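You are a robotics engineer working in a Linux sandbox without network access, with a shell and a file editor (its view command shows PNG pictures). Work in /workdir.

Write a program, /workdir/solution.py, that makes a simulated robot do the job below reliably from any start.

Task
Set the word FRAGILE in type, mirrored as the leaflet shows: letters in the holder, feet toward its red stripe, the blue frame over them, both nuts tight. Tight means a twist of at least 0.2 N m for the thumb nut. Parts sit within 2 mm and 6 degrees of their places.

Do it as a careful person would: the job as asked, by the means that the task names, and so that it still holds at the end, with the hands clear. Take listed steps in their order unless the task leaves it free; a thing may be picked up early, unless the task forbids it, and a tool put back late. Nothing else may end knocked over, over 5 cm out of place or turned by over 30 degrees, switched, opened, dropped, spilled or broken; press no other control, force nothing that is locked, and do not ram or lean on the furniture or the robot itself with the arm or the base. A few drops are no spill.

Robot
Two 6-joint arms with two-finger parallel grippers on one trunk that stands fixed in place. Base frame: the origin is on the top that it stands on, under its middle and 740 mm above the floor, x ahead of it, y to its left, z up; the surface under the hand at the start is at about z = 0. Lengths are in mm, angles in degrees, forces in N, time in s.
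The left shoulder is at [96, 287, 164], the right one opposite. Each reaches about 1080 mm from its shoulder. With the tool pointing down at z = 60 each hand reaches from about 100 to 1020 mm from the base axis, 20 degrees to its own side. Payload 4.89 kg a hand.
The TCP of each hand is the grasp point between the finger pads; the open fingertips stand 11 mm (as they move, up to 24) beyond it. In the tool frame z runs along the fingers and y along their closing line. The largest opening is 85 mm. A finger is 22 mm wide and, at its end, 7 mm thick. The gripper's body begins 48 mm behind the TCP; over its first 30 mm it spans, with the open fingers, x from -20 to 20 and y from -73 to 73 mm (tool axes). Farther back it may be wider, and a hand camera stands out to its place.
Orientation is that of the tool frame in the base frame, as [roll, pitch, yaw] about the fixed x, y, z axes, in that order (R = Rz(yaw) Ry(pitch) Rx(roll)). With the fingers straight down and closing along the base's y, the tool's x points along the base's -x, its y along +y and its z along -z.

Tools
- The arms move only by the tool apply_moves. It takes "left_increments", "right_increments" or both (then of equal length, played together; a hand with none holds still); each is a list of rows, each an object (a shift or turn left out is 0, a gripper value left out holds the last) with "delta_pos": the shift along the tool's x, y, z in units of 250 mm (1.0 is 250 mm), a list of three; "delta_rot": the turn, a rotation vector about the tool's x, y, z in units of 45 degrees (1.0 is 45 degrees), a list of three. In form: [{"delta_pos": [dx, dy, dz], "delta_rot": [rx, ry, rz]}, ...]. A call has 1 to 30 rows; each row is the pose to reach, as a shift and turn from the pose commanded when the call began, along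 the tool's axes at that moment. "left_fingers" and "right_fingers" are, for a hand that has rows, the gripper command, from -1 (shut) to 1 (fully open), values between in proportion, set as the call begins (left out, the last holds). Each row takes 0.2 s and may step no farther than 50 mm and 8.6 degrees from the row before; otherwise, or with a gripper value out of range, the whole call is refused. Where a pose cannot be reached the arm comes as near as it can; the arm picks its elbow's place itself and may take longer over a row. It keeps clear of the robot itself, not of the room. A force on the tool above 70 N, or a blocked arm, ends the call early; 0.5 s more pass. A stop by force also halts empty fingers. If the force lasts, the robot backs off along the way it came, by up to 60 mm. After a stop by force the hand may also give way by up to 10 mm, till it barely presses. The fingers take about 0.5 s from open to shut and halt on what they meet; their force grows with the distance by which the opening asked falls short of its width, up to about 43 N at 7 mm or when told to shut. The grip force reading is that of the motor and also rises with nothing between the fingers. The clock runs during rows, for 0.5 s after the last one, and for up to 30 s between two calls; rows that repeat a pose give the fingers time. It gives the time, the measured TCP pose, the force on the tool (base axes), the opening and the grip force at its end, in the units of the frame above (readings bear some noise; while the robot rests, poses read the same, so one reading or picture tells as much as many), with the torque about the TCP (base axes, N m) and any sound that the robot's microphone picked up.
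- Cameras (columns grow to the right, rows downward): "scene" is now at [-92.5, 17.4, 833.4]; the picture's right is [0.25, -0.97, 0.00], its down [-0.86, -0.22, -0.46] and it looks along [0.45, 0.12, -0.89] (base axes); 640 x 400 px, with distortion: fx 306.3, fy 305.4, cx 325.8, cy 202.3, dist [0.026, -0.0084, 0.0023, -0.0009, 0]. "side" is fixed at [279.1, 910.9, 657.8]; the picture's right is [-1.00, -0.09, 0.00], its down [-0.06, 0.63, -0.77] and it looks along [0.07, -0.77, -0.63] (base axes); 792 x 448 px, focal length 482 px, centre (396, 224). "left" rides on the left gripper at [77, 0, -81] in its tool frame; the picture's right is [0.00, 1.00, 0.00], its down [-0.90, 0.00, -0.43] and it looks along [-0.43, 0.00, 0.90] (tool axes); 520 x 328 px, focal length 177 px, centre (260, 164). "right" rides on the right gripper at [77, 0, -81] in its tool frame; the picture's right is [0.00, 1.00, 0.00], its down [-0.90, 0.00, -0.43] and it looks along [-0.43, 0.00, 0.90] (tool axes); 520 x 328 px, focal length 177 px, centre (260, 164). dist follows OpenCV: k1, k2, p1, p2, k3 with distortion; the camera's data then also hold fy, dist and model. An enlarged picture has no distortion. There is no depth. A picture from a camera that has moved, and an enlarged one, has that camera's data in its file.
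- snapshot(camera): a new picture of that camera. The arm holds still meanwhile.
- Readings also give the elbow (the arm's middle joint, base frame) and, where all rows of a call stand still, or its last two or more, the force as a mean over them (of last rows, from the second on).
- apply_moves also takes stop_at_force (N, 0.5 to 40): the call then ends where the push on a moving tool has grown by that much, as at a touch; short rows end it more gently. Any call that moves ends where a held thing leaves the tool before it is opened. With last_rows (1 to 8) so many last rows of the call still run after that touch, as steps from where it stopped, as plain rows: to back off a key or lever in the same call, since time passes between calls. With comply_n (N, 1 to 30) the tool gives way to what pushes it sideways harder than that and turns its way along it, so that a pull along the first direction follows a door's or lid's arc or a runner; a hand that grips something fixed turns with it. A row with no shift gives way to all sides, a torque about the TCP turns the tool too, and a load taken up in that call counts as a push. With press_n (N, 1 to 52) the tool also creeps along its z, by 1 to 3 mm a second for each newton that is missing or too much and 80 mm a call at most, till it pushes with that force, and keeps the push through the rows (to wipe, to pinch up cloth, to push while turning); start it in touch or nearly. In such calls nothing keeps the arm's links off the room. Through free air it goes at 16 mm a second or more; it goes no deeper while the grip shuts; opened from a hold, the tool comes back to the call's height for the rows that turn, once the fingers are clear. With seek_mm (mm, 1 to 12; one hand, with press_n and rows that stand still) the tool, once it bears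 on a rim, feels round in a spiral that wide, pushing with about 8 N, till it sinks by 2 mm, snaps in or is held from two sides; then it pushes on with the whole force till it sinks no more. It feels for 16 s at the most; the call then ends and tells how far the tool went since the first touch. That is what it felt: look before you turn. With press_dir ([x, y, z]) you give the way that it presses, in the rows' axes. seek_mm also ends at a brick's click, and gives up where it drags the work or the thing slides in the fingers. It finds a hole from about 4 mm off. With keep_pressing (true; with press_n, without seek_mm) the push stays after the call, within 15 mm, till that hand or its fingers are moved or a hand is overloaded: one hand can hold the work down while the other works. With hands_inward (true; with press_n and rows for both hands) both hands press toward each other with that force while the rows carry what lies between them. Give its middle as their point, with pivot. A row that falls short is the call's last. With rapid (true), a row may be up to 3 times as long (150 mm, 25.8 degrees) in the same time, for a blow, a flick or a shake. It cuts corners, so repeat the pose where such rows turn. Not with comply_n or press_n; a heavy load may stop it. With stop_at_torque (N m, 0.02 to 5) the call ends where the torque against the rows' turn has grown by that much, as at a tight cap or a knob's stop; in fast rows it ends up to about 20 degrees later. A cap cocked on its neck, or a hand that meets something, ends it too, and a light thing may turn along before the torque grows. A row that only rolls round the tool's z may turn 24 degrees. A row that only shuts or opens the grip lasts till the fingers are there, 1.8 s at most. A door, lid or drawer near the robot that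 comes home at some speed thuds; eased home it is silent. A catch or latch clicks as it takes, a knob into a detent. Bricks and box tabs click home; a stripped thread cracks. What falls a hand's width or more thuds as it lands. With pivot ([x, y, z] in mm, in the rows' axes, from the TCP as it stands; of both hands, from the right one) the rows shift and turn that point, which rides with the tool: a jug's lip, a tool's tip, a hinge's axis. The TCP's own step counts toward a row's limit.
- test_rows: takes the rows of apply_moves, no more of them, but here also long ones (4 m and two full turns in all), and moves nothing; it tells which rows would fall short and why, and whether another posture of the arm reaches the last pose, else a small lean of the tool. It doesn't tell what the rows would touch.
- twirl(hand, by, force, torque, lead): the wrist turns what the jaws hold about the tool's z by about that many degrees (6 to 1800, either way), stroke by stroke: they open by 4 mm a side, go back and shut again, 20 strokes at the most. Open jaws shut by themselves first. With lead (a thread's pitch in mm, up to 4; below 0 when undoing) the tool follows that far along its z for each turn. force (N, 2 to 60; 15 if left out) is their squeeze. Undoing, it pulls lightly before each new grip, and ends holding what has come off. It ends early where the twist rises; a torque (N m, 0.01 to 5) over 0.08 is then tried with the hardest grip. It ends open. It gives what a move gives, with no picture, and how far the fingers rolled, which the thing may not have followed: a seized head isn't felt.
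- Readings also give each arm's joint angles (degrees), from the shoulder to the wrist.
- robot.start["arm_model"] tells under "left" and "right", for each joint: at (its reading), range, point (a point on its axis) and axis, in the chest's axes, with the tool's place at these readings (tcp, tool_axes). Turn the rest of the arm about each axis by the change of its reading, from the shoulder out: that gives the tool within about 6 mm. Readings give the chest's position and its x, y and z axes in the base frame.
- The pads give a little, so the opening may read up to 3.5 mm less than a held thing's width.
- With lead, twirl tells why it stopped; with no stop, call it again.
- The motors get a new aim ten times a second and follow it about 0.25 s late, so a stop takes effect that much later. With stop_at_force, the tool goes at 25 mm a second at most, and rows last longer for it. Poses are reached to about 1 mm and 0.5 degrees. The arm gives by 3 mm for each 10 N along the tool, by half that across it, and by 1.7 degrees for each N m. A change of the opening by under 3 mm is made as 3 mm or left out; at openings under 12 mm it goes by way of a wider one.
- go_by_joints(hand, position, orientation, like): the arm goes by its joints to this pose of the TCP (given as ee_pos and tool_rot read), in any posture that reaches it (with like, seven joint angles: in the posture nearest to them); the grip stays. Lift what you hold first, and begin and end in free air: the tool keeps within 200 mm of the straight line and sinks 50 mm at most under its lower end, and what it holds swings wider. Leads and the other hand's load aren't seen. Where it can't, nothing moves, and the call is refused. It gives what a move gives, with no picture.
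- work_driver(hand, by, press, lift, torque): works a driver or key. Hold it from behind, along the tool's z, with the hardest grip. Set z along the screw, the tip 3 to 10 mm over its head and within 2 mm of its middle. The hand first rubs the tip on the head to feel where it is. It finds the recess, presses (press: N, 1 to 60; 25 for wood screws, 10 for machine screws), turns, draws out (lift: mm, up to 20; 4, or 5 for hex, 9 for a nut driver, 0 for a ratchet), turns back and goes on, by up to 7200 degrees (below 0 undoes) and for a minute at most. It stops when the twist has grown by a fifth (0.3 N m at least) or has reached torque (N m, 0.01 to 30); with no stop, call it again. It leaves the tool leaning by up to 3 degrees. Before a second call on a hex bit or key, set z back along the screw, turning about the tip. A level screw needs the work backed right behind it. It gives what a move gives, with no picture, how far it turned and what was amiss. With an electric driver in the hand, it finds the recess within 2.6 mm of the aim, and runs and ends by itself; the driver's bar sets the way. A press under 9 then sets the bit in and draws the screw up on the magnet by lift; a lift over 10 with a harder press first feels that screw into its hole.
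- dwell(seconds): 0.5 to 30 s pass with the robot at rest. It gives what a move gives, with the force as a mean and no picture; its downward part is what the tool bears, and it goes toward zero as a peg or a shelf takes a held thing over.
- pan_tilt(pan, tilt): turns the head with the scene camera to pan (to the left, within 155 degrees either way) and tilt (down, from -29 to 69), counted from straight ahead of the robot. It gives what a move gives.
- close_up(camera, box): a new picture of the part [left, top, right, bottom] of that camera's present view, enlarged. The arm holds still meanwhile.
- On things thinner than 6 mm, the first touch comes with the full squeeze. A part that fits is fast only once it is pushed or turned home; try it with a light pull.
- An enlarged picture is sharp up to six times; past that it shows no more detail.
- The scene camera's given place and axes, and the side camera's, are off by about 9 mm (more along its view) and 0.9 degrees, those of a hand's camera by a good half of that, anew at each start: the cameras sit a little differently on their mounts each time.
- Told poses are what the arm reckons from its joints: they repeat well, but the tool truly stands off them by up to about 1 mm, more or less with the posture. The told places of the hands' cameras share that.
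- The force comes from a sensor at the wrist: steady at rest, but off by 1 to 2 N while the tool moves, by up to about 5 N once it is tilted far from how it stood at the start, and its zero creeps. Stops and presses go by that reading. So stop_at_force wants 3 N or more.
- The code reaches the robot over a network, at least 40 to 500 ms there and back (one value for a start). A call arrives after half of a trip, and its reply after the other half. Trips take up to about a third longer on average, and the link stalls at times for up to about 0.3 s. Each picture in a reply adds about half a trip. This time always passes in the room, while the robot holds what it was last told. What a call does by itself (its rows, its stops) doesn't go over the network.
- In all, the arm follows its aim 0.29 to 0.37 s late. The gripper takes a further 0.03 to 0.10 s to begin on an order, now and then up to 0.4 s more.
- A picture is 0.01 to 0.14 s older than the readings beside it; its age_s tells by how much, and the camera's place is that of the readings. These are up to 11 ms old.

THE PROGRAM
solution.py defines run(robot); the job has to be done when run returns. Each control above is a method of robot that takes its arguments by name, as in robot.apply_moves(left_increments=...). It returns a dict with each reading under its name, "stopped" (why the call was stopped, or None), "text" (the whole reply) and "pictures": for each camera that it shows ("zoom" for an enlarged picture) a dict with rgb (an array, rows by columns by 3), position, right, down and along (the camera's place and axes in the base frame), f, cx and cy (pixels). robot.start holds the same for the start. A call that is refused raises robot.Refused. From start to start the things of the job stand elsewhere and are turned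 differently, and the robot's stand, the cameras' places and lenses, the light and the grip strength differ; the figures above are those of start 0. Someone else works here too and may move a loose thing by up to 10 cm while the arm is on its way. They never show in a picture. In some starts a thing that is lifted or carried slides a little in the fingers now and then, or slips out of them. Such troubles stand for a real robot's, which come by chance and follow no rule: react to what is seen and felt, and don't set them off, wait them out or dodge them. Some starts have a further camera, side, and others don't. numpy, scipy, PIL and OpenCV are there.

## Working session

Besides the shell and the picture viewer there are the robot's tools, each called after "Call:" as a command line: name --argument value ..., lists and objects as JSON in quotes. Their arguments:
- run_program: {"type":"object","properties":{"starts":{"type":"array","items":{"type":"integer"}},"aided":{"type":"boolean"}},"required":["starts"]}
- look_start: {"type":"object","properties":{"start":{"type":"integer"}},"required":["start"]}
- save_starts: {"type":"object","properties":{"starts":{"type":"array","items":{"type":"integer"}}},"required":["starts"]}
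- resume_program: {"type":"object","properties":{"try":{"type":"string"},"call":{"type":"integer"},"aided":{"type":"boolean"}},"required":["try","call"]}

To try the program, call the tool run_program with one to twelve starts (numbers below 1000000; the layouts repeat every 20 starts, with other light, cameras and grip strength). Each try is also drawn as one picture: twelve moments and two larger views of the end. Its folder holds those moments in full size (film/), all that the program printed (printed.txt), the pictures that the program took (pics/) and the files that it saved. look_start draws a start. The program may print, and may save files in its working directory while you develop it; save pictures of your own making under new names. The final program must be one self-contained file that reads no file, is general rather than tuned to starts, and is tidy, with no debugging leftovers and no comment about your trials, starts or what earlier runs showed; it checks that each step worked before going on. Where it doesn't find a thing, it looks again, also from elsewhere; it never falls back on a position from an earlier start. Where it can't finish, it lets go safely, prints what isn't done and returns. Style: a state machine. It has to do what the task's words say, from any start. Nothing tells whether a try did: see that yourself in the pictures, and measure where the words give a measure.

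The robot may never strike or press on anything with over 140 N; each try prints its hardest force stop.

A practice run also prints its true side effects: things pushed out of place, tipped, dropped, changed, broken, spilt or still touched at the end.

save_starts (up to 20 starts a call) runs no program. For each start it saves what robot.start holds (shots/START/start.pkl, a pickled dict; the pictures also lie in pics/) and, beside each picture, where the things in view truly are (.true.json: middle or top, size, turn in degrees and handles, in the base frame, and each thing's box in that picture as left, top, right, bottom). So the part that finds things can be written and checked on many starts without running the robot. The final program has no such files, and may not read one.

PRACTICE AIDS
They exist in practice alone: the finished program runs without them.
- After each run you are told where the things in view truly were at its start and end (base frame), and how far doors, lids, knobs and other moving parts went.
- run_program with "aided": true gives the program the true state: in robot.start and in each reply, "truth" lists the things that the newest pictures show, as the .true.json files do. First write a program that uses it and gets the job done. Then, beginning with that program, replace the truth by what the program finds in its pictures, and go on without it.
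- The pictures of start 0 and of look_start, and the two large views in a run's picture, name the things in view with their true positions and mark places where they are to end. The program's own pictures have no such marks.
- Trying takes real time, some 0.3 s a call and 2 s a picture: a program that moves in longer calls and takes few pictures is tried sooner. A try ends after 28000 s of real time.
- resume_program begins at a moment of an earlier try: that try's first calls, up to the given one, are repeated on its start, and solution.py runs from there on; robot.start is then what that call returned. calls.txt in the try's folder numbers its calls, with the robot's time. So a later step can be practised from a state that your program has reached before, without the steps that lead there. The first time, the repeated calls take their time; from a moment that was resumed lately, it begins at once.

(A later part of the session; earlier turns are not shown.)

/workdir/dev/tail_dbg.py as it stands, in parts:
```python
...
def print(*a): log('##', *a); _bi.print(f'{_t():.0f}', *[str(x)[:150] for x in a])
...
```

Call:
run_program --starts '[302,309,312,313,314,315,316,317,318,319,320,321]' --aided false

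```text
start 302: the program ran to its end; ended at 1783 s after 707 calls; force stops 0; side effects: none; picture: runs/031_start302/film.png
truly, at the start (base frame, mm): type holder middle [296.0, 16.0, 20.0], turned -89.0 degrees; letter g type middle [277.0, 264.0, 24.0], turned 146.0 degrees; letter e type middle [191.0, 51.0, 18.0], turned -89.0 degrees; letter i type middle [328.0, 373.0, 24.0], turned -85.0 degrees; letter r type middle [328.0, 315.0, 24.0], turned -92.0 degrees; letter f type middle [188.0, 176.0, 18.0], turned -58.0 degrees; letter l type middle [377.0, 92.0, 18.0], turned 97.0 degrees; letter a type middle [324.0, 435.0, 10.0], turned -117.0 degrees; clamp frame middle [328.0, -185.0, 22.0], turned 0.0 degrees; thumb nut middle [366.0, -261.0, 13.0], turned 59.0 degrees; thumb nut middle [284.0, -315.0, 10.0], turned 171.0 degrees; type leaflet middle [573.0, 40.0, 133.0], turned -90.0 degrees; clamp board middle [328.0, -225.0, 9.0], turned -90.0 degrees; letter p type middle [388.0, 257.0, 24.0], turned -88.0 degrees; type board middle [328.0, 315.0, 3.0], turned -90.0 degrees
truly, at the end (base frame, mm): type holder middle [292.0, 17.0, 20.0], turned -88.0 degrees; letter g type middle [292.0, 17.0, 32.0], turned -88.0 degrees; letter e type middle [290.0, 89.0, 32.0], turned -88.0 degrees; letter i type middle [291.0, 41.0, 32.0], turned -89.0 degrees; letter r type middle [293.0, -31.0, 32.0], turned -88.0 degrees; letter f type middle [293.0, -55.0, 32.0], turned -89.0 degrees; letter l type middle [290.0, 65.0, 32.0], turned -88.0 degrees; letter a type middle [292.0, -6.0, 32.0], turned -89.0 degrees; clamp frame middle [292.0, 16.0, 27.0], turned 92.0 degrees; thumb nut middle [295.0, -106.0, 38.0], turned 4.0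 degrees; thumb nut middle [288.0, 140.0, 38.0], turned 158.0 degrees
The first nut is tight: 0.24 N m in the last strokes, 0.17 N m at rest, after 46 degrees.
The second nut is tight: 0.26 N m in the last strokes, 0.23 N m at rest, after 48 degrees.
FRAGILE is set, framed and clamped.

start 309: the program ran to its end; ended at 1902 s after 686 calls; force stops 0; side effects: none; picture: runs/031_start309/film.png
truly, at the start (base frame, mm): type holder middle [341.0, 6.0, 20.0], turned 172.0 degrees; letter g type middle [539.0, 242.0, 18.0], turned 4.0 degrees; letter e type middle [541.0, 331.0, 18.0], turned 80.0 degrees; letter i type middle [416.0, 314.0, 24.0], turned 139.0 degrees; letter r type middle [378.0, 265.0, 24.0], turned -92.0 degrees; letter f type middle [147.0, 46.0, 18.0], turned -131.0 degrees; letter l type middle [385.0, 111.0, 18.0], turned -65.0 degrees; letter a type middle [463.0, 89.0, 18.0], turned -61.0 degrees; clamp frame middle [369.0, -233.0, 22.0], turned -2.0 degrees; thumb nut middle [332.0, -288.0, 13.0], turned -98.0 degrees; thumb nut middle [399.0, -309.0, 13.0], turned -95.0 degrees; type leaflet middle [621.0, -16.0, 133.0], turned -92.0 degrees; letter p type middle [438.0, 207.0, 24.0], turned -88.0 degrees; clamp board middle [367.0, -273.0, 9.0], turned -92.0 degrees; type board middle [378.0, 265.0, 3.0], turned -90.0 degrees; letter t type middle [318.0, 323.0, 24.0], turned -93.0 degrees
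truly, at the end (base frame, mm): type holder middle [340.0, 4.0, 20.0], turned 172.0 degrees; letter g type middle [340.0, 4.0, 32.0], turned 172.0 degrees; letter e type middle [411.0, -6.0, 32.0], turned 172.0 degrees; letter i type middle [364.0, 1.0, 32.0], turned 172.0 degrees; letter r type middle [293.0, 12.0, 32.0], turned 171.0 degrees; letter f type middle [269.0, 15.0, 32.0], turned 172.0 degrees; letter l type middle [388.0, -2.0, 32.0], turned 172.0 degrees; letter a type middle [317.0, 8.0, 32.0], turned 172.0 degrees; clamp frame middle [340.0, 5.0, 27.0], turned -8.0 degrees; thumb nut middle [218.0, 22.0, 38.0], turned -103.0 degrees; thumb nut middle [462.0, -14.0, 38.0], turned -116.0 degrees
PICK: the fingers missed the A
The second nut is tight: 0.26 N m in the last strokes, 0.18 N m at rest, after 43 degrees.
The first nut is tight: 0.28 N m in the last strokes, 0.17 N m at rest, after 42 degrees.
FRAGILE is set, framed and clamped.

start 312: the program ran to its end; ended at 1954 s after 893 calls; force stops 0; side effects: none; picture: runs/031_start312/film.png
truly, at the start (base frame, mm): type holder middle [247.0, -72.0, 20.0], turned -12.0 degrees; letter g type middle [115.0, 265.0, 18.0], turned 157.0 degrees; letter e type middle [104.0, 47.0, 18.0], turned -57.0 degrees; letter i type middle [278.0, 323.0, 24.0], turned -85.0 degrees; letter r type middle [278.0, 265.0, 24.0], turned -92.0 degrees; letter f type middle [323.0, 399.0, 18.0], turned 168.0 degrees; letter l type middle [214.0, 100.0, 18.0], turned -149.0 degrees; letter a type middle [373.0, 50.0, 18.0], turned -37.0 degrees; clamp frame middle [279.0, -230.0, 22.0], turned 2.0 degrees; thumb nut middle [274.0, -334.0, 13.0], turned 35.0 degrees; thumb nut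 middle [322.0, -313.0, 13.0], turned 92.0 degrees; type leaflet middle [516.0, 4.0, 133.0], turned -88.0 degrees; clamp board middle [280.0, -270.0, 9.0], turned -88.0 degrees; letter p type middle [338.0, 207.0, 24.0], turned -88.0 degrees; type board middle [278.0, 265.0, 3.0], turned -90.0 degrees
truly, at the end (base frame, mm): type holder middle [246.0, -74.0, 20.0], turned -13.0 degrees; letter g type middle [246.0, -74.0, 32.0], turned -13.0 degrees; letter e type middle [175.0, -58.0, 32.0], turned -13.0 degrees; letter i type middle [223.0, -69.0, 32.0], turned -13.0 degrees; letter r type middle [293.0, -84.0, 32.0], turned -12.0 degrees; letter f type middle [316.0, -90.0, 32.0], turned -13.0 degrees; letter l type middle [199.0, -63.0, 32.0], turned -13.0 degrees; letter a type middle [270.0, -79.0, 32.0], turned -13.0 degrees; clamp frame middle [246.0, -74.0, 27.0], turned -13.0 degrees; thumb nut middle [126.0, -47.0, 38.0], turned -102.0 degrees; thumb nut middle [366.0, -101.0, 38.0], turned 92.0 degrees
CARRY: the right arm stopped: stopped in row 7 (right hand): the held thing left the tool; the commanded pose is now the measured one
The first nut is tight: 0.33 N m in the last strokes, 0.27 N m at rest, after 27 degrees.
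CARRY: the left arm stopped: stopped in row 4 (left hand): the held thing left the tool; the commanded pose is now the measured one
CARRY: the right arm stopped: stopped in row 4 (right hand): the held thing left the tool; the commanded pose is now the measured one
CARRY: the right arm stopped: stopped in row 4 (right hand): the held thing left the tool; the commanded pose is now the measured one
The second nut is tight: 0.32 N m in the last strokes, 0.22 N m at rest, after 56 degrees.
FRAGILE is set, framed and clamped.

start 313: the program ran to its end; ended at 1268 s after 522 calls; force stops 0; side effects: none; picture: runs/031_start313/film.png
truly, at the start (base frame, mm): type holder middle [260.0, 73.0, 20.0], turned -74.0 degrees; letter g type middle [380.0, 170.0, 18.0], turned -156.0 degrees; letter e type middle [405.0, 337.0, 18.0], turned 13.0 degrees; letter i type middle [320.0, 416.0, 24.0], turned 17.0 degrees; letter r type middle [257.0, 336.0, 24.0], turned -6.0 degrees; letter f type middle [139.0, 296.0, 18.0], turned 146.0 degrees; letter l type middle [110.0, 232.0, 18.0], turned -38.0 degrees; letter a type middle [443.0, 486.0, 18.0], turned -171.0 degrees; clamp frame middle [278.0, -135.0, 22.0], turned 0.0 degrees; thumb nut middle [321.0, -189.0, 13.0], turned -177.0 degrees; thumb nut middle [279.0, -273.0, 7.0], turned 20.0 degrees; type leaflet middle [523.0, 90.0, 133.0], turned -90.0 degrees; clamp board middle [278.0, -175.0, 9.0], turned -90.0 degrees; mailer leaflet middle [519.0, 925.0, 133.0], turned -90.0 degrees; letter p type middle [338.0, 307.0, 24.0], turned -88.0 degrees; letter t type middle [218.0, 423.0, 24.0], turned -93.0 degrees
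truly, at the end (base frame, mm): type holder middle [258.0, 73.0, 20.0], turned -75.0 degrees; letter g type middle [258.0, 73.0, 32.0], turned -75.0 degrees; letter e type middle [239.0, 142.0, 32.0], turned -75.0 degrees; letter i type middle [251.0, 96.0, 32.0], turned -75.0 degrees; letter r type middle [271.0, 26.0, 32.0], turned -74.0 degrees; letter f type middle [277.0, 3.0, 32.0], turned -74.0 degrees; letter l type middle [245.0, 119.0, 32.0], turned -74.0 degrees; letter a type middle [264.0, 49.0, 32.0], turned -75.0 degrees; clamp frame middle [258.0, 73.0, 27.0], turned 106.0 degrees; thumb nut middle [290.0, -46.0, 38.0], turned 130.0 degrees; thumb nut middle [225.0, 191.0, 38.0], turned 12.0 degrees
The first nut is tight: 0.47 N m in the last strokes, 0.29 N m at rest, after 54 degrees.
The second nut is tight: 0.51 N m in the last strokes, 0.35 N m at rest, after 63 degrees.
FRAGILE is set, framed and clamped.

start 314: the program ran to its end; ended at 1261 s after 501 calls; force stops 0; side effects: none; picture: runs/031_start314/film.png
truly, at the start (base frame, mm): type holder middle [297.0, 88.0, 20.0], turned 19.0 degrees; letter g type middle [336.0, 228.0, 18.0], turned -63.0 degrees; letter e type middle [427.0, 378.0, 24.0], turned 151.0 degrees; letter i type middle [328.0, 423.0, 24.0], turned -85.0 degrees; letter r type middle [328.0, 365.0, 24.0], turned -92.0 degrees; letter f type middle [209.0, 221.0, 18.0], turned 98.0 degrees; letter l type middle [121.0, 200.0, 18.0], turned -83.0 degrees; letter a type middle [449.0, 528.0, 18.0], turned 61.0 degrees; clamp frame middle [314.0, -127.0, 22.0], turned -1.0 degrees; thumb nut middle [350.0, -250.0, 13.0], turned -122.0 degrees; thumb nut middle [340.0, -203.0,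 13.0], turned -105.0 degrees; type leaflet middle [563.0, 93.0, 133.0], turned -91.0 degrees; letter p type middle [388.0, 307.0, 24.0], turned -88.0 degrees; letter t type middle [268.0, 423.0, 24.0], turned -93.0 degrees; type board middle [328.0, 365.0, 3.0], turned -90.0 degrees; clamp board middle [313.0, -167.0, 9.0], turned -91.0 degrees
truly, at the end (base frame, mm): type holder middle [296.0, 90.0, 20.0], turned 18.0 degrees; letter g type middle [296.0, 90.0, 32.0], turned 19.0 degrees; letter e type middle [228.0, 68.0, 32.0], turned 18.0 degrees; letter i type middle [274.0, 83.0, 32.0], turned -162.0 degrees; letter r type middle [341.0, 105.0, 32.0], turned 18.0 degrees; letter f type middle [364.0, 113.0, 32.0], turned 18.0 degrees; letter l type middle [250.0, 75.0, 32.0], turned 18.0 degrees; letter a type middle [319.0, 97.0, 32.0], turned 18.0 degrees; clamp frame middle [296.0, 91.0, 27.0], turned 18.0 degrees; thumb nut middle [413.0, 129.0, 38.0], turned -157.0 degrees; thumb nut middle [180.0, 51.0, 38.0], turned -166.0 degrees
INSPECT: the G isn't where it was seen
The second nut is tight: 0.51 N m in the last strokes, 0.32 N m at rest, after 43 degrees.
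The first nut is tight: 0.51 N m in the last strokes, 0.33 N m at rest, after 57 degrees.
FRAGILE is set, framed and clamped.

start 315: the program ran to its end; ended at 2113 s after 901 calls; force stops 0; side effects: none; picture: runs/031_start315/film.png
truly, at the start (base frame, mm): type holder middle [334.0, -40.0, 20.0], turned 54.0 degrees; letter g type middle [221.0, 132.0, 18.0], turned -173.0 degrees; letter e type middle [235.0, 353.0, 18.0], turned 146.0 degrees; letter i type middle [378.0, 323.0, 24.0], turned -85.0 degrees; letter r type middle [342.0, 257.0, 24.0], turned 85.0 degrees; letter f type middle [483.0, 44.0, 18.0], turned -55.0 degrees; letter l type middle [443.0, 156.0, 22.0], turned 142.0 degrees; letter a type middle [392.0, 444.0, 18.0], turned 173.0 degrees; clamp frame middle [378.0, -235.0, 22.0], turned 0.0 degrees; thumb nut middle [381.0, -286.0, 13.0], turned -172.0 degrees; thumb nut middle [415.0, -365.0, 10.0], turned -15.0 degrees; type leaflet middle [623.0, -10.0, 133.0], turned -90.0 degrees; clamp board middle [378.0, -275.0, 9.0], turned -90.0 degrees; letter p type middle [438.0, 207.0, 24.0], turned -88.0 degrees; type board middle [378.0, 265.0, 3.0], turned -90.0 degrees; letter t type middle [318.0, 323.0, 24.0], turned -93.0 degrees
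truly, at the end (base frame, mm): type holder middle [332.0, -39.0, 20.0], turned 54.0 degrees; letter g type middle [332.0, -38.0, 32.0], turned 54.0 degrees; letter e type middle [290.0, -97.0, 32.0], turned 54.0 degrees; letter i type middle [318.0, -58.0, 32.0], turned -126.0 degrees; letter r type middle [361.0, 1.0, 32.0], turned 54.0 degrees; letter f type middle [375.0, 20.0, 32.0], turned 54.0 degrees; letter l type middle [304.0, -77.0, 32.0], turned 54.0 degrees; letter a type middle [347.0, -19.0, 32.0], turned 54.0 degrees; clamp frame middle [332.0, -39.0, 27.0], turned 54.0 degrees; thumb nut middle [260.0, -138.0, 38.0], turned 119.0 degrees; thumb nut middle [405.0, 61.0, 38.0], turned 27.0 degrees
PICK: the fingers missed the R
CARRY: the left arm stopped: stopped in row 8 (left hand): the held thing left the tool; the commanded pose is now the measured one
The second nut is tight: 0.31 N m in the last strokes, 0.23 N m at rest, after 54 degrees.
The first nut is tight: 0.26 N m in the last strokes, 0.20 N m at rest, after 50 degrees.
FRAGILE is set, framed and clamped.

start 316: the program ran to its end; ended at 1611 s after 648 calls; force stops 0; side effects: none; picture: runs/031_start316/film.png
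truly, at the start (base frame, mm): type holder middle [280.0, -64.0, 20.0], turned 19.0 degrees; letter g type middle [509.0, 185.0, 18.0], turned 53.0 degrees; letter e type middle [449.0, 222.0, 18.0], turned -9.0 degrees; letter i type middle [358.0, 264.0, 24.0], turned -118.0 degrees; letter r type middle [328.0, 215.0, 24.0], turned -92.0 degrees; letter f type middle [316.0, 59.0, 18.0], turned 8.0 degrees; letter l type middle [188.0, 47.0, 18.0], turned -102.0 degrees; letter a type middle [316.0, 114.0, 23.0], turned -155.0 degrees; clamp frame middle [328.0, -285.0, 22.0], turned 0.0 degrees; thumb nut middle [289.0, -417.0, 9.0], turned -57.0 degrees; thumb nut middle [368.0, -370.0, 13.0], turned 90.0 degrees; type leaflet middle [573.0, -60.0, 133.0], turned -90.0 degrees; letter p type middle [388.0, 157.0, 24.0], turned -88.0 degrees; type board middle [328.0, 215.0, 3.0], turned -90.0 degrees; letter t type middle [268.0, 273.0, 24.0], turned -93.0 degrees; clamp board middle [328.0, -325.0, 9.0], turned -90.0 degrees
truly, at the end (base frame, mm): type holder middle [281.0, -63.0, 20.0], turned 19.0 degrees; letter g type middle [280.0, -64.0, 32.0], turned 19.0 degrees; letter e type middle [212.0, -86.0, 32.0], turned 18.0 degrees; letter i type middle [258.0, -71.0, 32.0], turned -162.0 degrees; letter r type middle [326.0, -48.0, 32.0], turned 18.0 degrees; letter f type middle [349.0, -41.0, 32.0], turned 18.0 degrees; letter l type middle [235.0, -79.0, 32.0], turned 18.0 degrees; letter a type middle [303.0, -56.0, 32.0], turned 19.0 degrees; clamp frame middle [281.0, -62.0, 27.0], turned 18.0 degrees; thumb nut middle [397.0, -24.0, 38.0], turned -42.0 degrees; thumb nut middle [164.0, -103.0, 38.0], turned 3.0 degrees
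PICK: the fingers missed the E
The second nut is tight: 0.43 N m in the last strokes, 0.27 N m at rest, after 60 degrees.
RUN_DOWN: the first nut isn't between the fingers
The first nut is tight: 0.42 N m in the last strokes, 0.28 N m at rest, after 6 degrees.
FRAGILE is set, framed and clamped.

start 317: the program ran to its end; ended at 1152 s after 467 calls; force stops 0; side effects: none; picture: runs/031_start317/film.png
truly, at the start (base frame, mm): type holder middle [360.0, 77.0, 20.0], turned -100.0 degrees; letter g type middle [268.0, 357.0, 22.0], turned 94.0 degrees; letter e type middle [458.0, 162.0, 18.0], turned 58.0 degrees; letter i type middle [378.0, 423.0, 24.0], turned -85.0 degrees; letter r type middle [408.0, 367.0, 24.0], turned -9.0 degrees; letter f type middle [470.0, 249.0, 18.0], turned 98.0 degrees; letter l type middle [582.0, 370.0, 18.0], turned -131.0 degrees; letter a type middle [265.0, 109.0, 18.0], turned -175.0 degrees; clamp frame middle [378.0, -135.0, 22.0], turned 0.0 degrees; thumb nut middle [423.0, -190.0, 13.0], turned 47.0 degrees; thumb nut middle [383.0, -244.0, 13.0], turned 113.0 degrees; type leaflet middle [623.0, 90.0, 133.0], turned -90.0 degrees; letter p type middle [438.0, 307.0, 24.0], turned -88.0 degrees; type board middle [378.0, 365.0, 3.0], turned -90.0 degrees; letter t type middle [318.0, 423.0, 24.0], turned -93.0 degrees; clamp board middle [378.0, -175.0, 9.0], turned -90.0 degrees
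truly, at the end (base frame, mm): type holder middle [358.0, 78.0, 20.0], turned -101.0 degrees; letter g type middle [357.0, 78.0, 32.0], turned -100.0 degrees; letter e type middle [371.0, 149.0, 32.0], turned -100.0 degrees; letter i type middle [362.0, 101.0, 32.0], turned -100.0 degrees; letter r type middle [349.0, 31.0, 32.0], turned -101.0 degrees; letter f type middle [344.0, 7.0, 32.0], turned -101.0 degrees; letter l type middle [366.0, 125.0, 32.0], turned -101.0 degrees; letter a type middle [354.0, 54.0, 32.0], turned -101.0 degrees; clamp frame middle [357.0, 77.0, 27.0], turned 80.0 degrees; thumb nut middle [335.0, -43.0, 38.0], turned -6.0 degrees; thumb nut middle [380.0, 198.0, 38.0], turned 78.0 degrees
The first nut is tight: 0.55 N m in the last strokes, 0.31 N m at rest, after 42 degrees.
The second nut is tight: 0.56 N m in the last strokes, 0.31 N m at rest, after 54 degrees.
FRAGILE is set, framed and clamped.

start 318: the program ran to its end; ended at 1773 s after 735 calls; force stops 0; side effects: none; picture: runs/031_start318/film.png
truly, at the start (base frame, mm): type holder middle [384.0, -53.0, 20.0], turned -89.0 degrees; letter g type middle [445.0, 376.0, 18.0], turned 133.0 degrees; letter e type middle [244.0, -29.0, 18.0], turned -177.0 degrees; letter i type middle [366.0, 267.0, 24.0], turned -83.0 degrees; letter r type middle [369.0, 209.0, 24.0], turned -90.0 degrees; letter f type middle [136.0, 145.0, 18.0], turned -45.0 degrees; letter l type middle [547.0, 352.0, 18.0], turned -178.0 degrees; letter a type middle [240.0, 94.0, 18.0], turned 66.0 degrees; clamp frame middle [349.0, -279.0, 22.0], turned 0.0 degrees; thumb nut middle [349.0, -421.0, 7.0], turned 111.0 degrees; thumb nut middle [392.0,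 -343.0, 13.0], turned -31.0 degrees; type leaflet middle [596.0, -56.0, 133.0], turned -90.0 degrees; letter p type middle [431.0, 153.0, 24.0], turned -86.0 degrees; type board middle [369.0, 209.0, 3.0], turned -88.0 degrees; letter t type middle [306.0, 264.0, 24.0], turned -91.0 degrees; clamp board middle [349.0, -319.0, 9.0], turned -90.0 degrees
truly, at the end (base frame, mm): type holder middle [382.0, -53.0, 20.0], turned -89.0 degrees; letter g type middle [382.0, -53.0, 32.0], turned -89.0 degrees; letter e type middle [381.0, 19.0, 32.0], turned -89.0 degrees; letter i type middle [382.0, -29.0, 32.0], turned -89.0 degrees; letter r type middle [383.0, -100.0, 32.0], turned -89.0 degrees; letter f type middle [383.0, -125.0, 32.0], turned -89.0 degrees; letter l type middle [382.0, -5.0, 32.0], turned -89.0 degrees; letter a type middle [383.0, -77.0, 32.0], turned -89.0 degrees; clamp frame middle [382.0, -53.0, 27.0], turned 90.0 degrees; thumb nut middle [380.0, 70.0, 38.0], turned 134.0 degrees; thumb nut middle [383.0, -176.0, 38.0], turned -48.0 degrees
The first nut is tight: 0.31 N m in the last strokes, 0.24 N m at rest, after 52 degrees.
The second nut is tight: 0.30 N m in the last strokes, 0.27 N m at rest, after 47 degrees.
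FRAGILE is set, framed and clamped.

start 319: the program ran to its end; ended at 1485 s after 634 calls; force stops 0; side effects: none; picture: runs/031_start319/film.png
truly, at the start (base frame, mm): type holder middle [331.0, 83.0, 20.0], turned 136.0 degrees; letter g type middle [494.0, 378.0, 18.0], turned -61.0 degrees; letter e type middle [439.0, 502.0, 18.0], turned -151.0 degrees; letter i type middle [317.0, 414.0, 24.0], turned 3.0 degrees; letter r type middle [353.0, 363.0, 24.0], turned 115.0 degrees; letter f type middle [174.0, 132.0, 18.0], turned -54.0 degrees; letter l type middle [407.0, 246.0, 18.0], turned 91.0 degrees; letter a type middle [170.0, 392.0, 18.0], turned -135.0 degrees; clamp frame middle [328.0, -129.0, 22.0], turned 0.0 degrees; thumb nut middle [342.0, -241.0, 13.0], turned 19.0 degrees; thumb nut middle [292.0, -274.0, 7.0], turned 96.0 degrees; type leaflet middle [572.0, 98.0, 133.0], turned -89.0 degrees; clamp board middle [328.0, -169.0, 9.0], turned -90.0 degrees; letter p type middle [388.0, 307.0, 24.0], turned -88.0 degrees; type board middle [328.0, 365.0, 3.0], turned -90.0 degrees; letter t type middle [268.0, 423.0, 24.0], turned -93.0 degrees
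truly, at the end (base frame, mm): type holder middle [330.0, 82.0, 20.0], turned 135.0 degrees; letter g type middle [330.0, 82.0, 32.0], turned 136.0 degrees; letter e type middle [381.0, 32.0, 32.0], turned 135.0 degrees; letter i type middle [346.0, 65.0, 32.0], turned -45.0 degrees; letter r type middle [296.0, 116.0, 32.0], turned 136.0 degrees; letter f type middle [279.0, 133.0, 32.0], turned 136.0 degrees; letter l type middle [364.0, 49.0, 32.0], turned 136.0 degrees; letter a type middle [313.0, 99.0, 32.0], turned 135.0 degrees; clamp frame middle [330.0, 82.0, 27.0], turned -44.0 degrees; thumb nut middle [418.0, -4.0, 38.0], turned -1.0 degrees; thumb nut middle [242.0, 169.0, 38.0], turned 55.0 degrees
The second nut is tight: 0.35 N m in the last strokes, 0.27 N m at rest, after 50 degrees.
The first nut is tight: 0.34 N m in the last strokes, 0.28 N m at rest, after 48 degrees.
FRAGILE is set, framed and clamped.

start 320: the program ran to its end; ended at 1237 s after 532 calls; force stops 0; side effects: none; picture: runs/031_start320/film.png
truly, at the start (base frame, mm): type holder middle [304.0, 74.0, 20.0], turned 76.0 degrees; letter g type middle [347.0, 538.0, 18.0], turned -1.0 degrees; letter e type middle [400.0, -16.0, 18.0], turned 86.0 degrees; letter i type middle [328.0, 423.0, 24.0], turned -85.0 degrees; letter r type middle [279.0, 375.0, 24.0], turned 126.0 degrees; letter f type middle [428.0, 220.0, 18.0], turned 146.0 degrees; letter l type middle [199.0, 170.0, 18.0], turned 34.0 degrees; letter a type middle [441.0, 406.0, 21.0], turned -91.0 degrees; clamp frame middle [328.0, -135.0, 22.0], turned 0.0 degrees; thumb nut middle [288.0, -220.0, 13.0], turned 90.0 degrees; thumb nut middle [339.0, -230.0, 13.0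], turned 9.0 degrees; letter p type middle [388.0, 307.0, 24.0], turned -88.0 degrees; type leaflet middle [573.0, 90.0, 133.0], turned -90.0 degrees; type board middle [328.0, 365.0, 3.0], turned -90.0 degrees; clamp board middle [328.0, -175.0, 9.0], turned -90.0 degrees; letter t type middle [268.0, 423.0, 24.0], turned -93.0 degrees
truly, at the end (base frame, mm): type holder middle [302.0, 75.0, 20.0], turned 76.0 degrees; letter g type middle [302.0, 74.0, 32.0], turned 76.0 degrees; letter e type middle [284.0, 5.0, 32.0], turned 76.0 degrees; letter i type middle [296.0, 51.0, 32.0], turned -104.0 degrees; letter r type middle [313.0, 121.0, 32.0], turned 76.0 degrees; letter f type middle [319.0, 144.0, 32.0], turned 76.0 degrees; letter l type middle [291.0, 28.0, 32.0], turned 76.0 degrees; letter a type middle [308.0, 98.0, 32.0], turned 76.0 degrees; clamp frame middle [302.0, 75.0, 27.0], turned 76.0 degrees; thumb nut middle [331.0, 194.0, 38.0], turned 93.0 degrees; thumb nut middle [272.0, -45.0, 38.0], turned -34.0 degrees
The second nut is tight: 0.39 N m in the last strokes, 0.28 N m at rest, after 43 degrees.
PICK: the fingers missed the nut
The first nut is tight: 0.40 N m in the last strokes, 0.29 N m at rest, after 45 degrees.
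FRAGILE is set, framed and clamped.

start 321: the program ran to its end; ended at 1634 s after 663 calls; force stops 0; side effects: none; picture: runs/031_start321/film.png
truly, at the start (base frame, mm): type holder middle [389.0, 22.0, 20.0], turned -72.0 degrees; letter g type middle [272.0, 30.0, 18.0], turned -32.0 degrees; letter e type middle [434.0, 427.0, 22.0], turned 19.0 degrees; letter i type middle [373.0, 371.0, 24.0], turned -30.0 degrees; letter r type middle [360.0, 298.0, 24.0], turned 142.0 degrees; letter f type middle [289.0, 462.0, 18.0], turned -83.0 degrees; letter l type middle [531.0, 332.0, 18.0], turned 34.0 degrees; letter a type middle [347.0, 196.0, 10.0], turned 111.0 degrees; clamp frame middle [378.0, -185.0, 22.0], turned 0.0 degrees; thumb nut middle [338.0, -270.0, 13.0], turned 90.0 degrees; thumb nut middle [412.0, -248.0, 13.0], turned -61.0 degrees; type leaflet middle [623.0, 40.0, 133.0], turned -90.0 degrees; letter p type middle [426.0, 263.0, 24.0], turned -87.0 degrees; type board middle [365.0, 320.0, 3.0], turned -89.0 degrees; clamp board middle [378.0, -225.0, 9.0], turned -90.0 degrees; letter t type middle [304.0, 377.0, 24.0], turned -92.0 degrees
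truly, at the end (base frame, mm): type holder middle [386.0, 21.0, 20.0], turned -73.0 degrees; letter g type middle [386.0, 21.0, 32.0], turned -73.0 degrees; letter e type middle [365.0, 89.0, 32.0], turned -72.0 degrees; letter i type middle [379.0, 43.0, 32.0], turned -72.0 degrees; letter r type middle [401.0, -25.0, 32.0], turned -73.0 degrees; letter f type middle [408.0, -48.0, 32.0], turned -73.0 degrees; letter l type middle [372.0, 67.0, 32.0], turned -72.0 degrees; letter a type middle [394.0, -2.0, 32.0], turned -72.0 degrees; clamp frame middle [386.0, 20.0, 27.0], turned 107.0 degrees; thumb nut middle [349.0, 138.0, 38.0], turned 86.0 degrees; thumb nut middle [423.0, -97.0, 38.0], turned -94.0 degrees
CARRY: the right arm stopped: stopped in row 4 (right hand): the held thing left the tool; the commanded pose is now the measured one
PICK: the fingers missed the nut
The first nut is tight: 0.40 N m in the last strokes, 0.29 N m at rest, after 31 degrees.
The second nut is tight: 0.37 N m in the last strokes, 0.28 N m at rest, after 50 degrees.
FRAGILE is set, framed and clamped.
```

```bash
cd /workdir; ls runs/031_start316; ls runs/031_start316/film; cat runs/031_start316/printed.txt; tail -60 runs/031_start316/calls.txt
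```

```text
calls.txt
film
film.png
pics
printed.txt
solution.py
00_0s.png
01_35s.png
02_95s.png
03_139s.png
04_203s.png
05_299s.png
06_463s.png
07_712s.png
08_904s.png
09_1063s.png
10_1410s.png
11_1611s.png
PICK: the fingers missed the E
The second nut is tight: 0.43 N m in the last strokes, 0.27 N m at rest, after 60 degrees.
RUN_DOWN: the first nut isn't between the fingers
The first nut is tight: 0.42 N m in the last strokes, 0.28 N m at rest, after 6 degrees.
FRAGILE is set, framed and clamped.
589 1436.7 s close_up
590 1437.2 s close_up
591 1437.6 s close_up
592 1438.1 s close_up
593 1438.5 s close_up
594 1439.0 s close_up
595 1439.4 s close_up
596 1439.8 s close_up
597 1443.7 s test_rows
598 1444.9 s apply_moves
599 1450.0 s apply_moves
600 1452.7 s apply_moves
601 1455.0 s apply_moves
602 1456.2 s apply_moves
603 1456.5 s close_up
604 1457.1 s test_rows
605 1462.1 s apply_moves
606 1463.8 s apply_moves
607 1464.1 s close_up
608 1487.9 s test_rows
609 1490.5 s apply_moves
610 1492.4 s apply_moves
611 1492.7 s close_up
612 1496.4 s apply_moves
613 1509.2 s twirl
614 1510.3 s apply_moves
615 1511.7 s dwell
616 1513.0 s dwell
617 1514.3 s dwell
618 1515.7 s dwell
619 1517.4 s apply_moves
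620 1522.3 s apply_moves
621 1527.2 s apply_moves
622 1532.1 s apply_moves
623 1537.0 s apply_moves
624 1542.0 s apply_moves
625 1546.9 s apply_moves
626 1551.8 s apply_moves
627 1553.7 s apply_moves
628 1555.0 s dwell
629 1556.3 s dwell
630 1557.6 s dwell
631 1558.9 s dwell
632 1560.2 s dwell
633 1561.5 s dwell
634 1562.8 s dwell
635 1564.6 s apply_moves
636 1566.1 s apply_moves
637 1566.6 s test_rows
638 1570.1 s apply_moves
639 1570.4 s close_up
640 1571.0 s test_rows
641 1575.9 s apply_moves
642 1577.6 s apply_moves
643 1577.9 s close_up
644 1596.3 s test_rows
645 1597.4 s apply_moves
646 1602.0 s apply_moves
647 1606.9 s apply_moves
648 1610.5 s apply_moves
```

View /workdir/runs/031_start316/film.png

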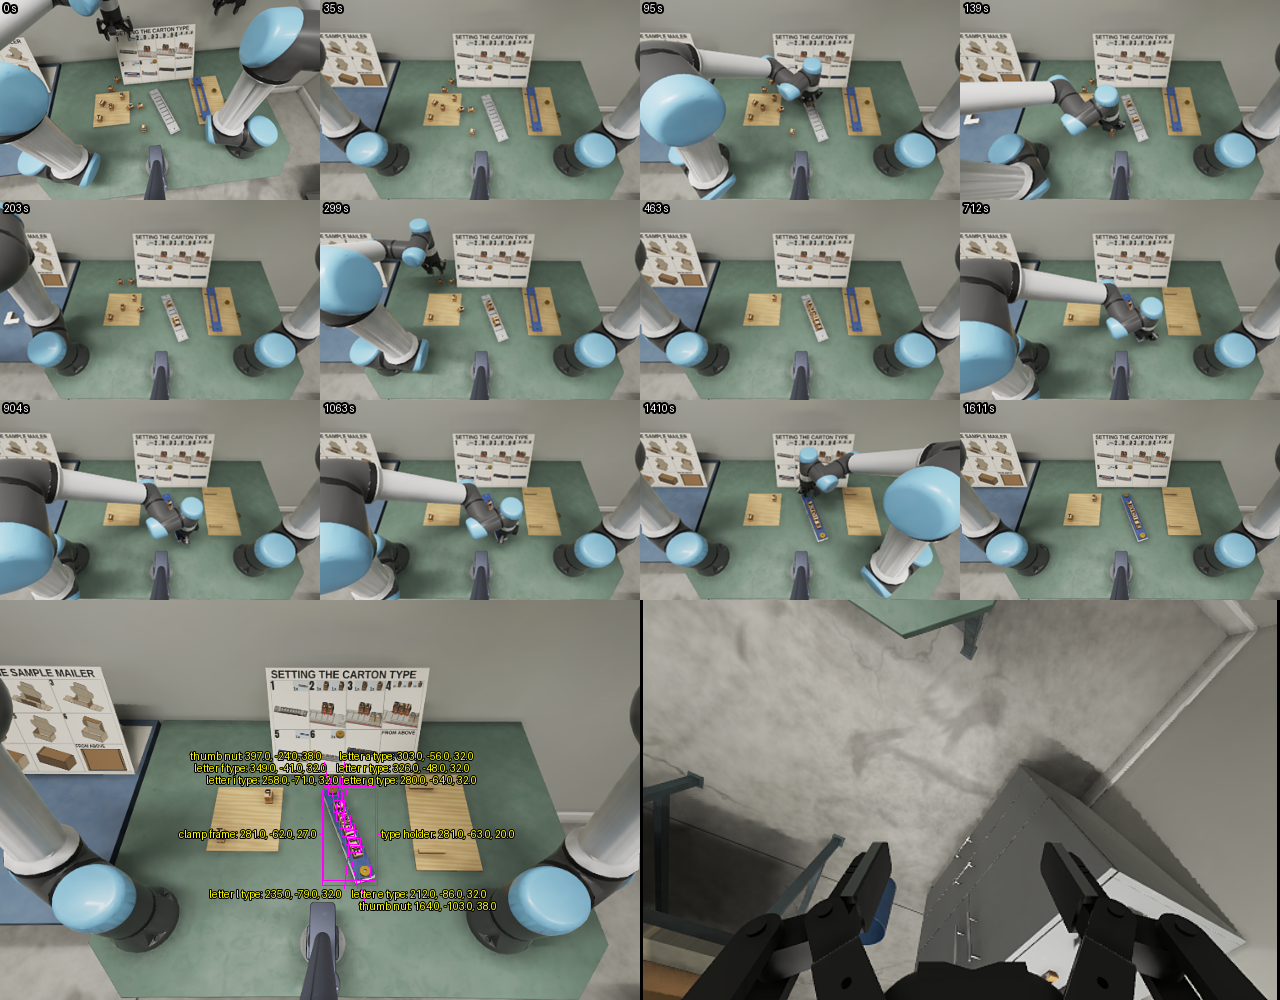

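```bash
cd /workdir; awk '$2>1150 && $2<1440' runs/031_start316/calls.txt | tr '\n' ';' | head -c 3000; echo; ls runs/031_start316/pics | tail -40; diff runs/031_start316/solution.py solution.py && echo same
```

```text
517 1153.7 s apply_moves;518 1158.6 s apply_moves;519 1163.5 s apply_moves;520 1168.4 s apply_moves;521 1173.4 s apply_moves;522 1175.3 s apply_moves;523 1176.5 s dwell;524 1177.9 s dwell;525 1179.2 s dwell;526 1180.5 s dwell;527 1181.8 s dwell;528 1183.1 s dwell;529 1184.4 s dwell;530 1186.1 s apply_moves;531 1187.6 s apply_moves;532 1188.2 s test_rows;533 1189.3 s apply_moves;534 1192.6 s apply_moves;535 1197.5 s apply_moves;536 1200.4 s apply_moves;537 1200.7 s test_rows;538 1202.7 s apply_moves;539 1207.6 s apply_moves;540 1209.8 s apply_moves;541 1211.1 s apply_moves;542 1211.4 s close_up;543 1212.6 s close_up;544 1213.7 s test_rows;545 1217.5 s apply_moves;546 1219.2 s apply_moves;547 1219.5 s close_up;548 1220.0 s test_rows;549 1220.3 s test_rows;550 1221.4 s apply_moves;551 1225.3 s apply_moves;552 1227.0 s apply_moves;553 1228.7 s apply_moves;554 1229.0 s test_rows;555 1234.0 s apply_moves;556 1234.3 s close_up;557 1237.0 s apply_moves;558 1237.3 s close_up;559 1240.0 s apply_moves;560 1242.0 s apply_moves;561 1243.8 s apply_moves;562 1245.1 s apply_moves;563 1309.0 s twirl;564 1310.1 s apply_moves;565 1370.9 s twirl;566 1372.1 s apply_moves;567 1409.5 s twirl;568 1411.2 s apply_moves;569 1414.4 s apply_moves;570 1416.1 s apply_moves;571 1416.4 s test_rows;572 1417.5 s apply_moves;573 1419.6 s apply_moves;574 1424.7 s apply_moves;575 1428.3 s apply_moves;576 1431.1 s apply_moves;577 1431.4 s close_up;578 1431.9 s close_up;579 1432.3 s close_up;580 1432.7 s close_up;581 1433.1 s close_up;582 1433.6 s close_up;583 1434.0 s close_up;584 1434.5 s close_up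;585 1435.0 s close_up;586 1435.4 s close_up;587 1435.8 s close_up;588 1436.3 s close_up;589 1436.7 s close_up;590 1437.2 s close_up;591 1437.6 s close_up;592 1438.1 s close_up;593 1438.5 s close_up;594 1439.0 s close_up;595 1439.4 s close_up;596 1439.8 s close_up;
638_zoom.json
638_zoom.png
639_zoom.json
639_zoom.png
640_zoom.json
640_zoom.png
641_zoom.json
641_zoom.png
642_zoom.json
642_zoom.png
643_zoom.json
643_zoom.png
644_zoom.json
644_zoom.png
645_zoom.json
645_zoom.png
646_zoom.json
646_zoom.png
647_zoom.json
647_zoom.png
648_zoom.json
648_zoom.png
649_zoom.json
649_zoom.png
650_zoom.json
650_zoom.png
651_zoom.json
651_zoom.png
652_zoom.json
652_zoom.png
659_zoom.json
659_zoom.png
663_zoom.json
663_zoom.png
668_zoom.json
668_zoom.png
697_zoom.json
697_zoom.png
701_zoom.json
701_zoom.png
same
```

```bash
cd /workdir; python - <<'E'
import glob, cv2, numpy as np
rows=[]
for s in [302,309,312,313,314,315,316,317,318,319,320,321]:
    p=sorted(glob.glob(f'runs/031_start{s}/pics/*.png'))
    p=[x for x in p]
    im=cv2.imread(p[-1]); im=cv2.resize(im,(520,328),interpolation=cv2.INTER_AREA)
    cv2.putText(im,str(s),(6,22),0,0.8,(0,255,255),2); rows.append(im); print(s,p[-1])
m=np.vstack([np.hstack(rows[i:i+3]) for i in range(0,12,3)])
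cv2.imwrite('/tmp/ends031.png',m)
E
```

```text
302 runs/031_start302/pics/760_zoom.png
309 runs/031_start309/pics/741_zoom.png
312 runs/031_start312/pics/948_zoom.png
313 runs/031_start313/pics/569_zoom.png
314 runs/031_start314/pics/549_zoom.png
315 runs/031_start315/pics/960_zoom.png
316 runs/031_start316/pics/701_zoom.png
317 runs/031_start317/pics/513_zoom.png
318 runs/031_start318/pics/789_zoom.png
319 runs/031_start319/pics/686_zoom.png
320 runs/031_start320/pics/578_zoom.png
321 runs/031_start321/pics/718_zoom.png
```

View /tmp/ends031.png

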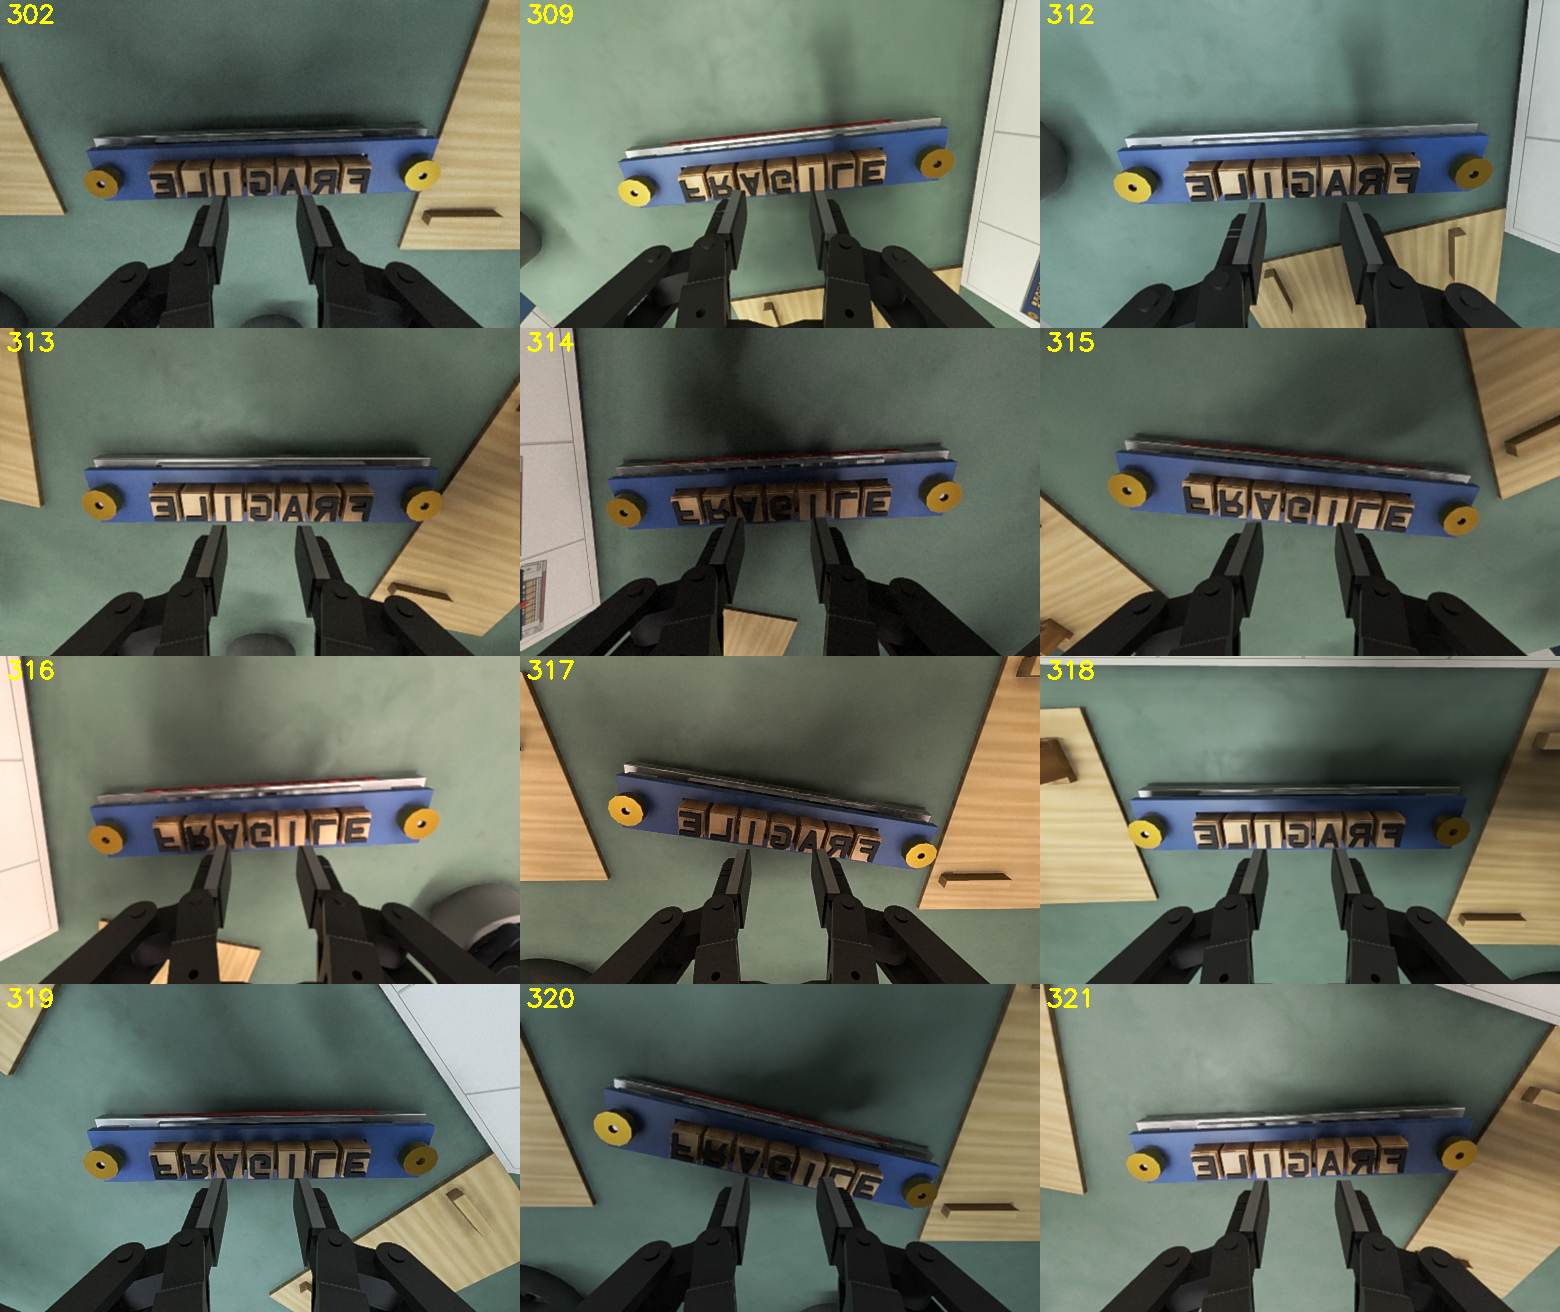

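```bash
cd /workdir; python - <<'E'
import cv2, numpy as np, glob
a=cv2.imread('runs/031_start316/film/10_1410s.png'); print(a.shape)
c=cv2.resize(a[60:260,240:440],(800,800),interpolation=cv2.INTER_CUBIC)
ims=[cv2.resize(cv2.imread(f'runs/031_start316/pics/{n}_zoom.png'),(634,400)) for n in (668,663)]
cv2.imwrite('/tmp/m316.png',np.hstack([c,np.vstack(ims)]))
E
python - <<'E'
import numpy as np
ends={
302:((292,17,-88),dict(G=(292,17,-88),E=(290,89,-88),I=(291,41,-89),R=(293,-31,-88),F=(293,-55,-89),L=(290,65,-88),A=(292,-6,-89),fr=(292,16,92))),
309:((340,4,172),dict(G=(340,4,172),E=(411,-6,172),I=(364,1,172),R=(293,12,171),F=(269,15,172),L=(388,-2,172),A=(317,8,172),fr=(340,5,-8))),
312:((246,-74,-13),dict(G=(246,-74,-13),E=(175,-58,-13),I=(223,-69,-13),R=(293,-84,-12),F=(316,-90,-13),L=(199,-63,-13),A=(270,-79,-13),fr=(246,-74,-13))),
313:((258,73,-75),dict(G=(258,73,-75),E=(239,142,-75),I=(251,96,-75),R=(271,26,-74),F=(277,3,-74),L=(245,119,-74),A=(264,49,-75),fr=(258,73,106))),
314:((296,90,18),dict(G=(296,90,19),E=(228,68,18),I=(274,83,-162),R=(341,105,18),F=(364,113,18),L=(250,75,18),A=(319,97,18),fr=(296,91,18))),
315:((332,-39,54),dict(G=(332,-38,54),E=(290,-97,54),I=(318,-58,-126),R=(361,1,54),F=(375,20,54),L=(304,-77,54),A=(347,-19,54),fr=(332,-39,54))),
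316:((281,-63,19),dict(G=(280,-64,19),E=(212,-86,18),I=(258,-71,-162),R=(326,-48,18),F=(349,-41,18),L=(235,-79,18),A=(303,-56,19),fr=(281,-62,18))),
317:((358,78,-101),dict(G=(357,78,-100),E=(371,149,-100),I=(362,101,-100),R=(349,31,-101),F=(344,7,-101),L=(366,125,-101),A=(354,54,-101),fr=(357,77,80))),
318:((382,-53,-89),dict(G=(382,-53,-89),E=(381,19,-89),I=(382,-29,-89),R=(383,-100,-89),F=(383,-125,-89),L=(382,-5,-89),A=(383,-77,-89),fr=(382,-53,90))),
319:((330,82,135),dict(G=(330,82,136),E=(381,32,135),I=(346,65,-45),R=(296,116,136),F=(279,133,136),L=(364,49,136),A=(313,99,135),fr=(330,82,-44))),
320:((302,75,76),dict(G=(302,74,76),E=(284,5,76),I=(296,51,-104),R=(313,121,76),F=(319,144,76),L=(291,28,76),A=(308,98,76),fr=(302,75,76))),
321:((386,21,-73),dict(G=(386,21,-73),E=(365,89,-72),I=(379,43,-72),R=(401,-25,-73),F=(408,-48,-73),L=(372,67,-72),A=(394,-2,-72),fr=(386,20,107))),
}
for s,((x,y,t),d) in ends.items():
    u=np.array([np.cos(np.radians(t)),np.sin(np.radians(t))]); e=[];a=[]
    for k,(px,py,pt) in d.items():
        off=0 if k=='fr' else 72-24*'FRAGILE'.index(k)
        e.append(np.linalg.norm([px-x,py-y]-off*u)); m=180 if k in('I','fr') else 360
        a.append(abs((pt-t+m/2)%m-m/2))
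    print(s,round(max(e),1),max(a))
E
```

```text
(400, 640, 3)
302 1.5 1.0
309 1.4 1.0
312 0.9 1.0
313 0.9 1.0
314 1.0 1.0
315 1.4 0.0
316 1.4 1.0
317 1.4 1.0
318 1.0 1.0
319 1.0 1.0
320 1.0 0.0
321 1.0 1.0
```

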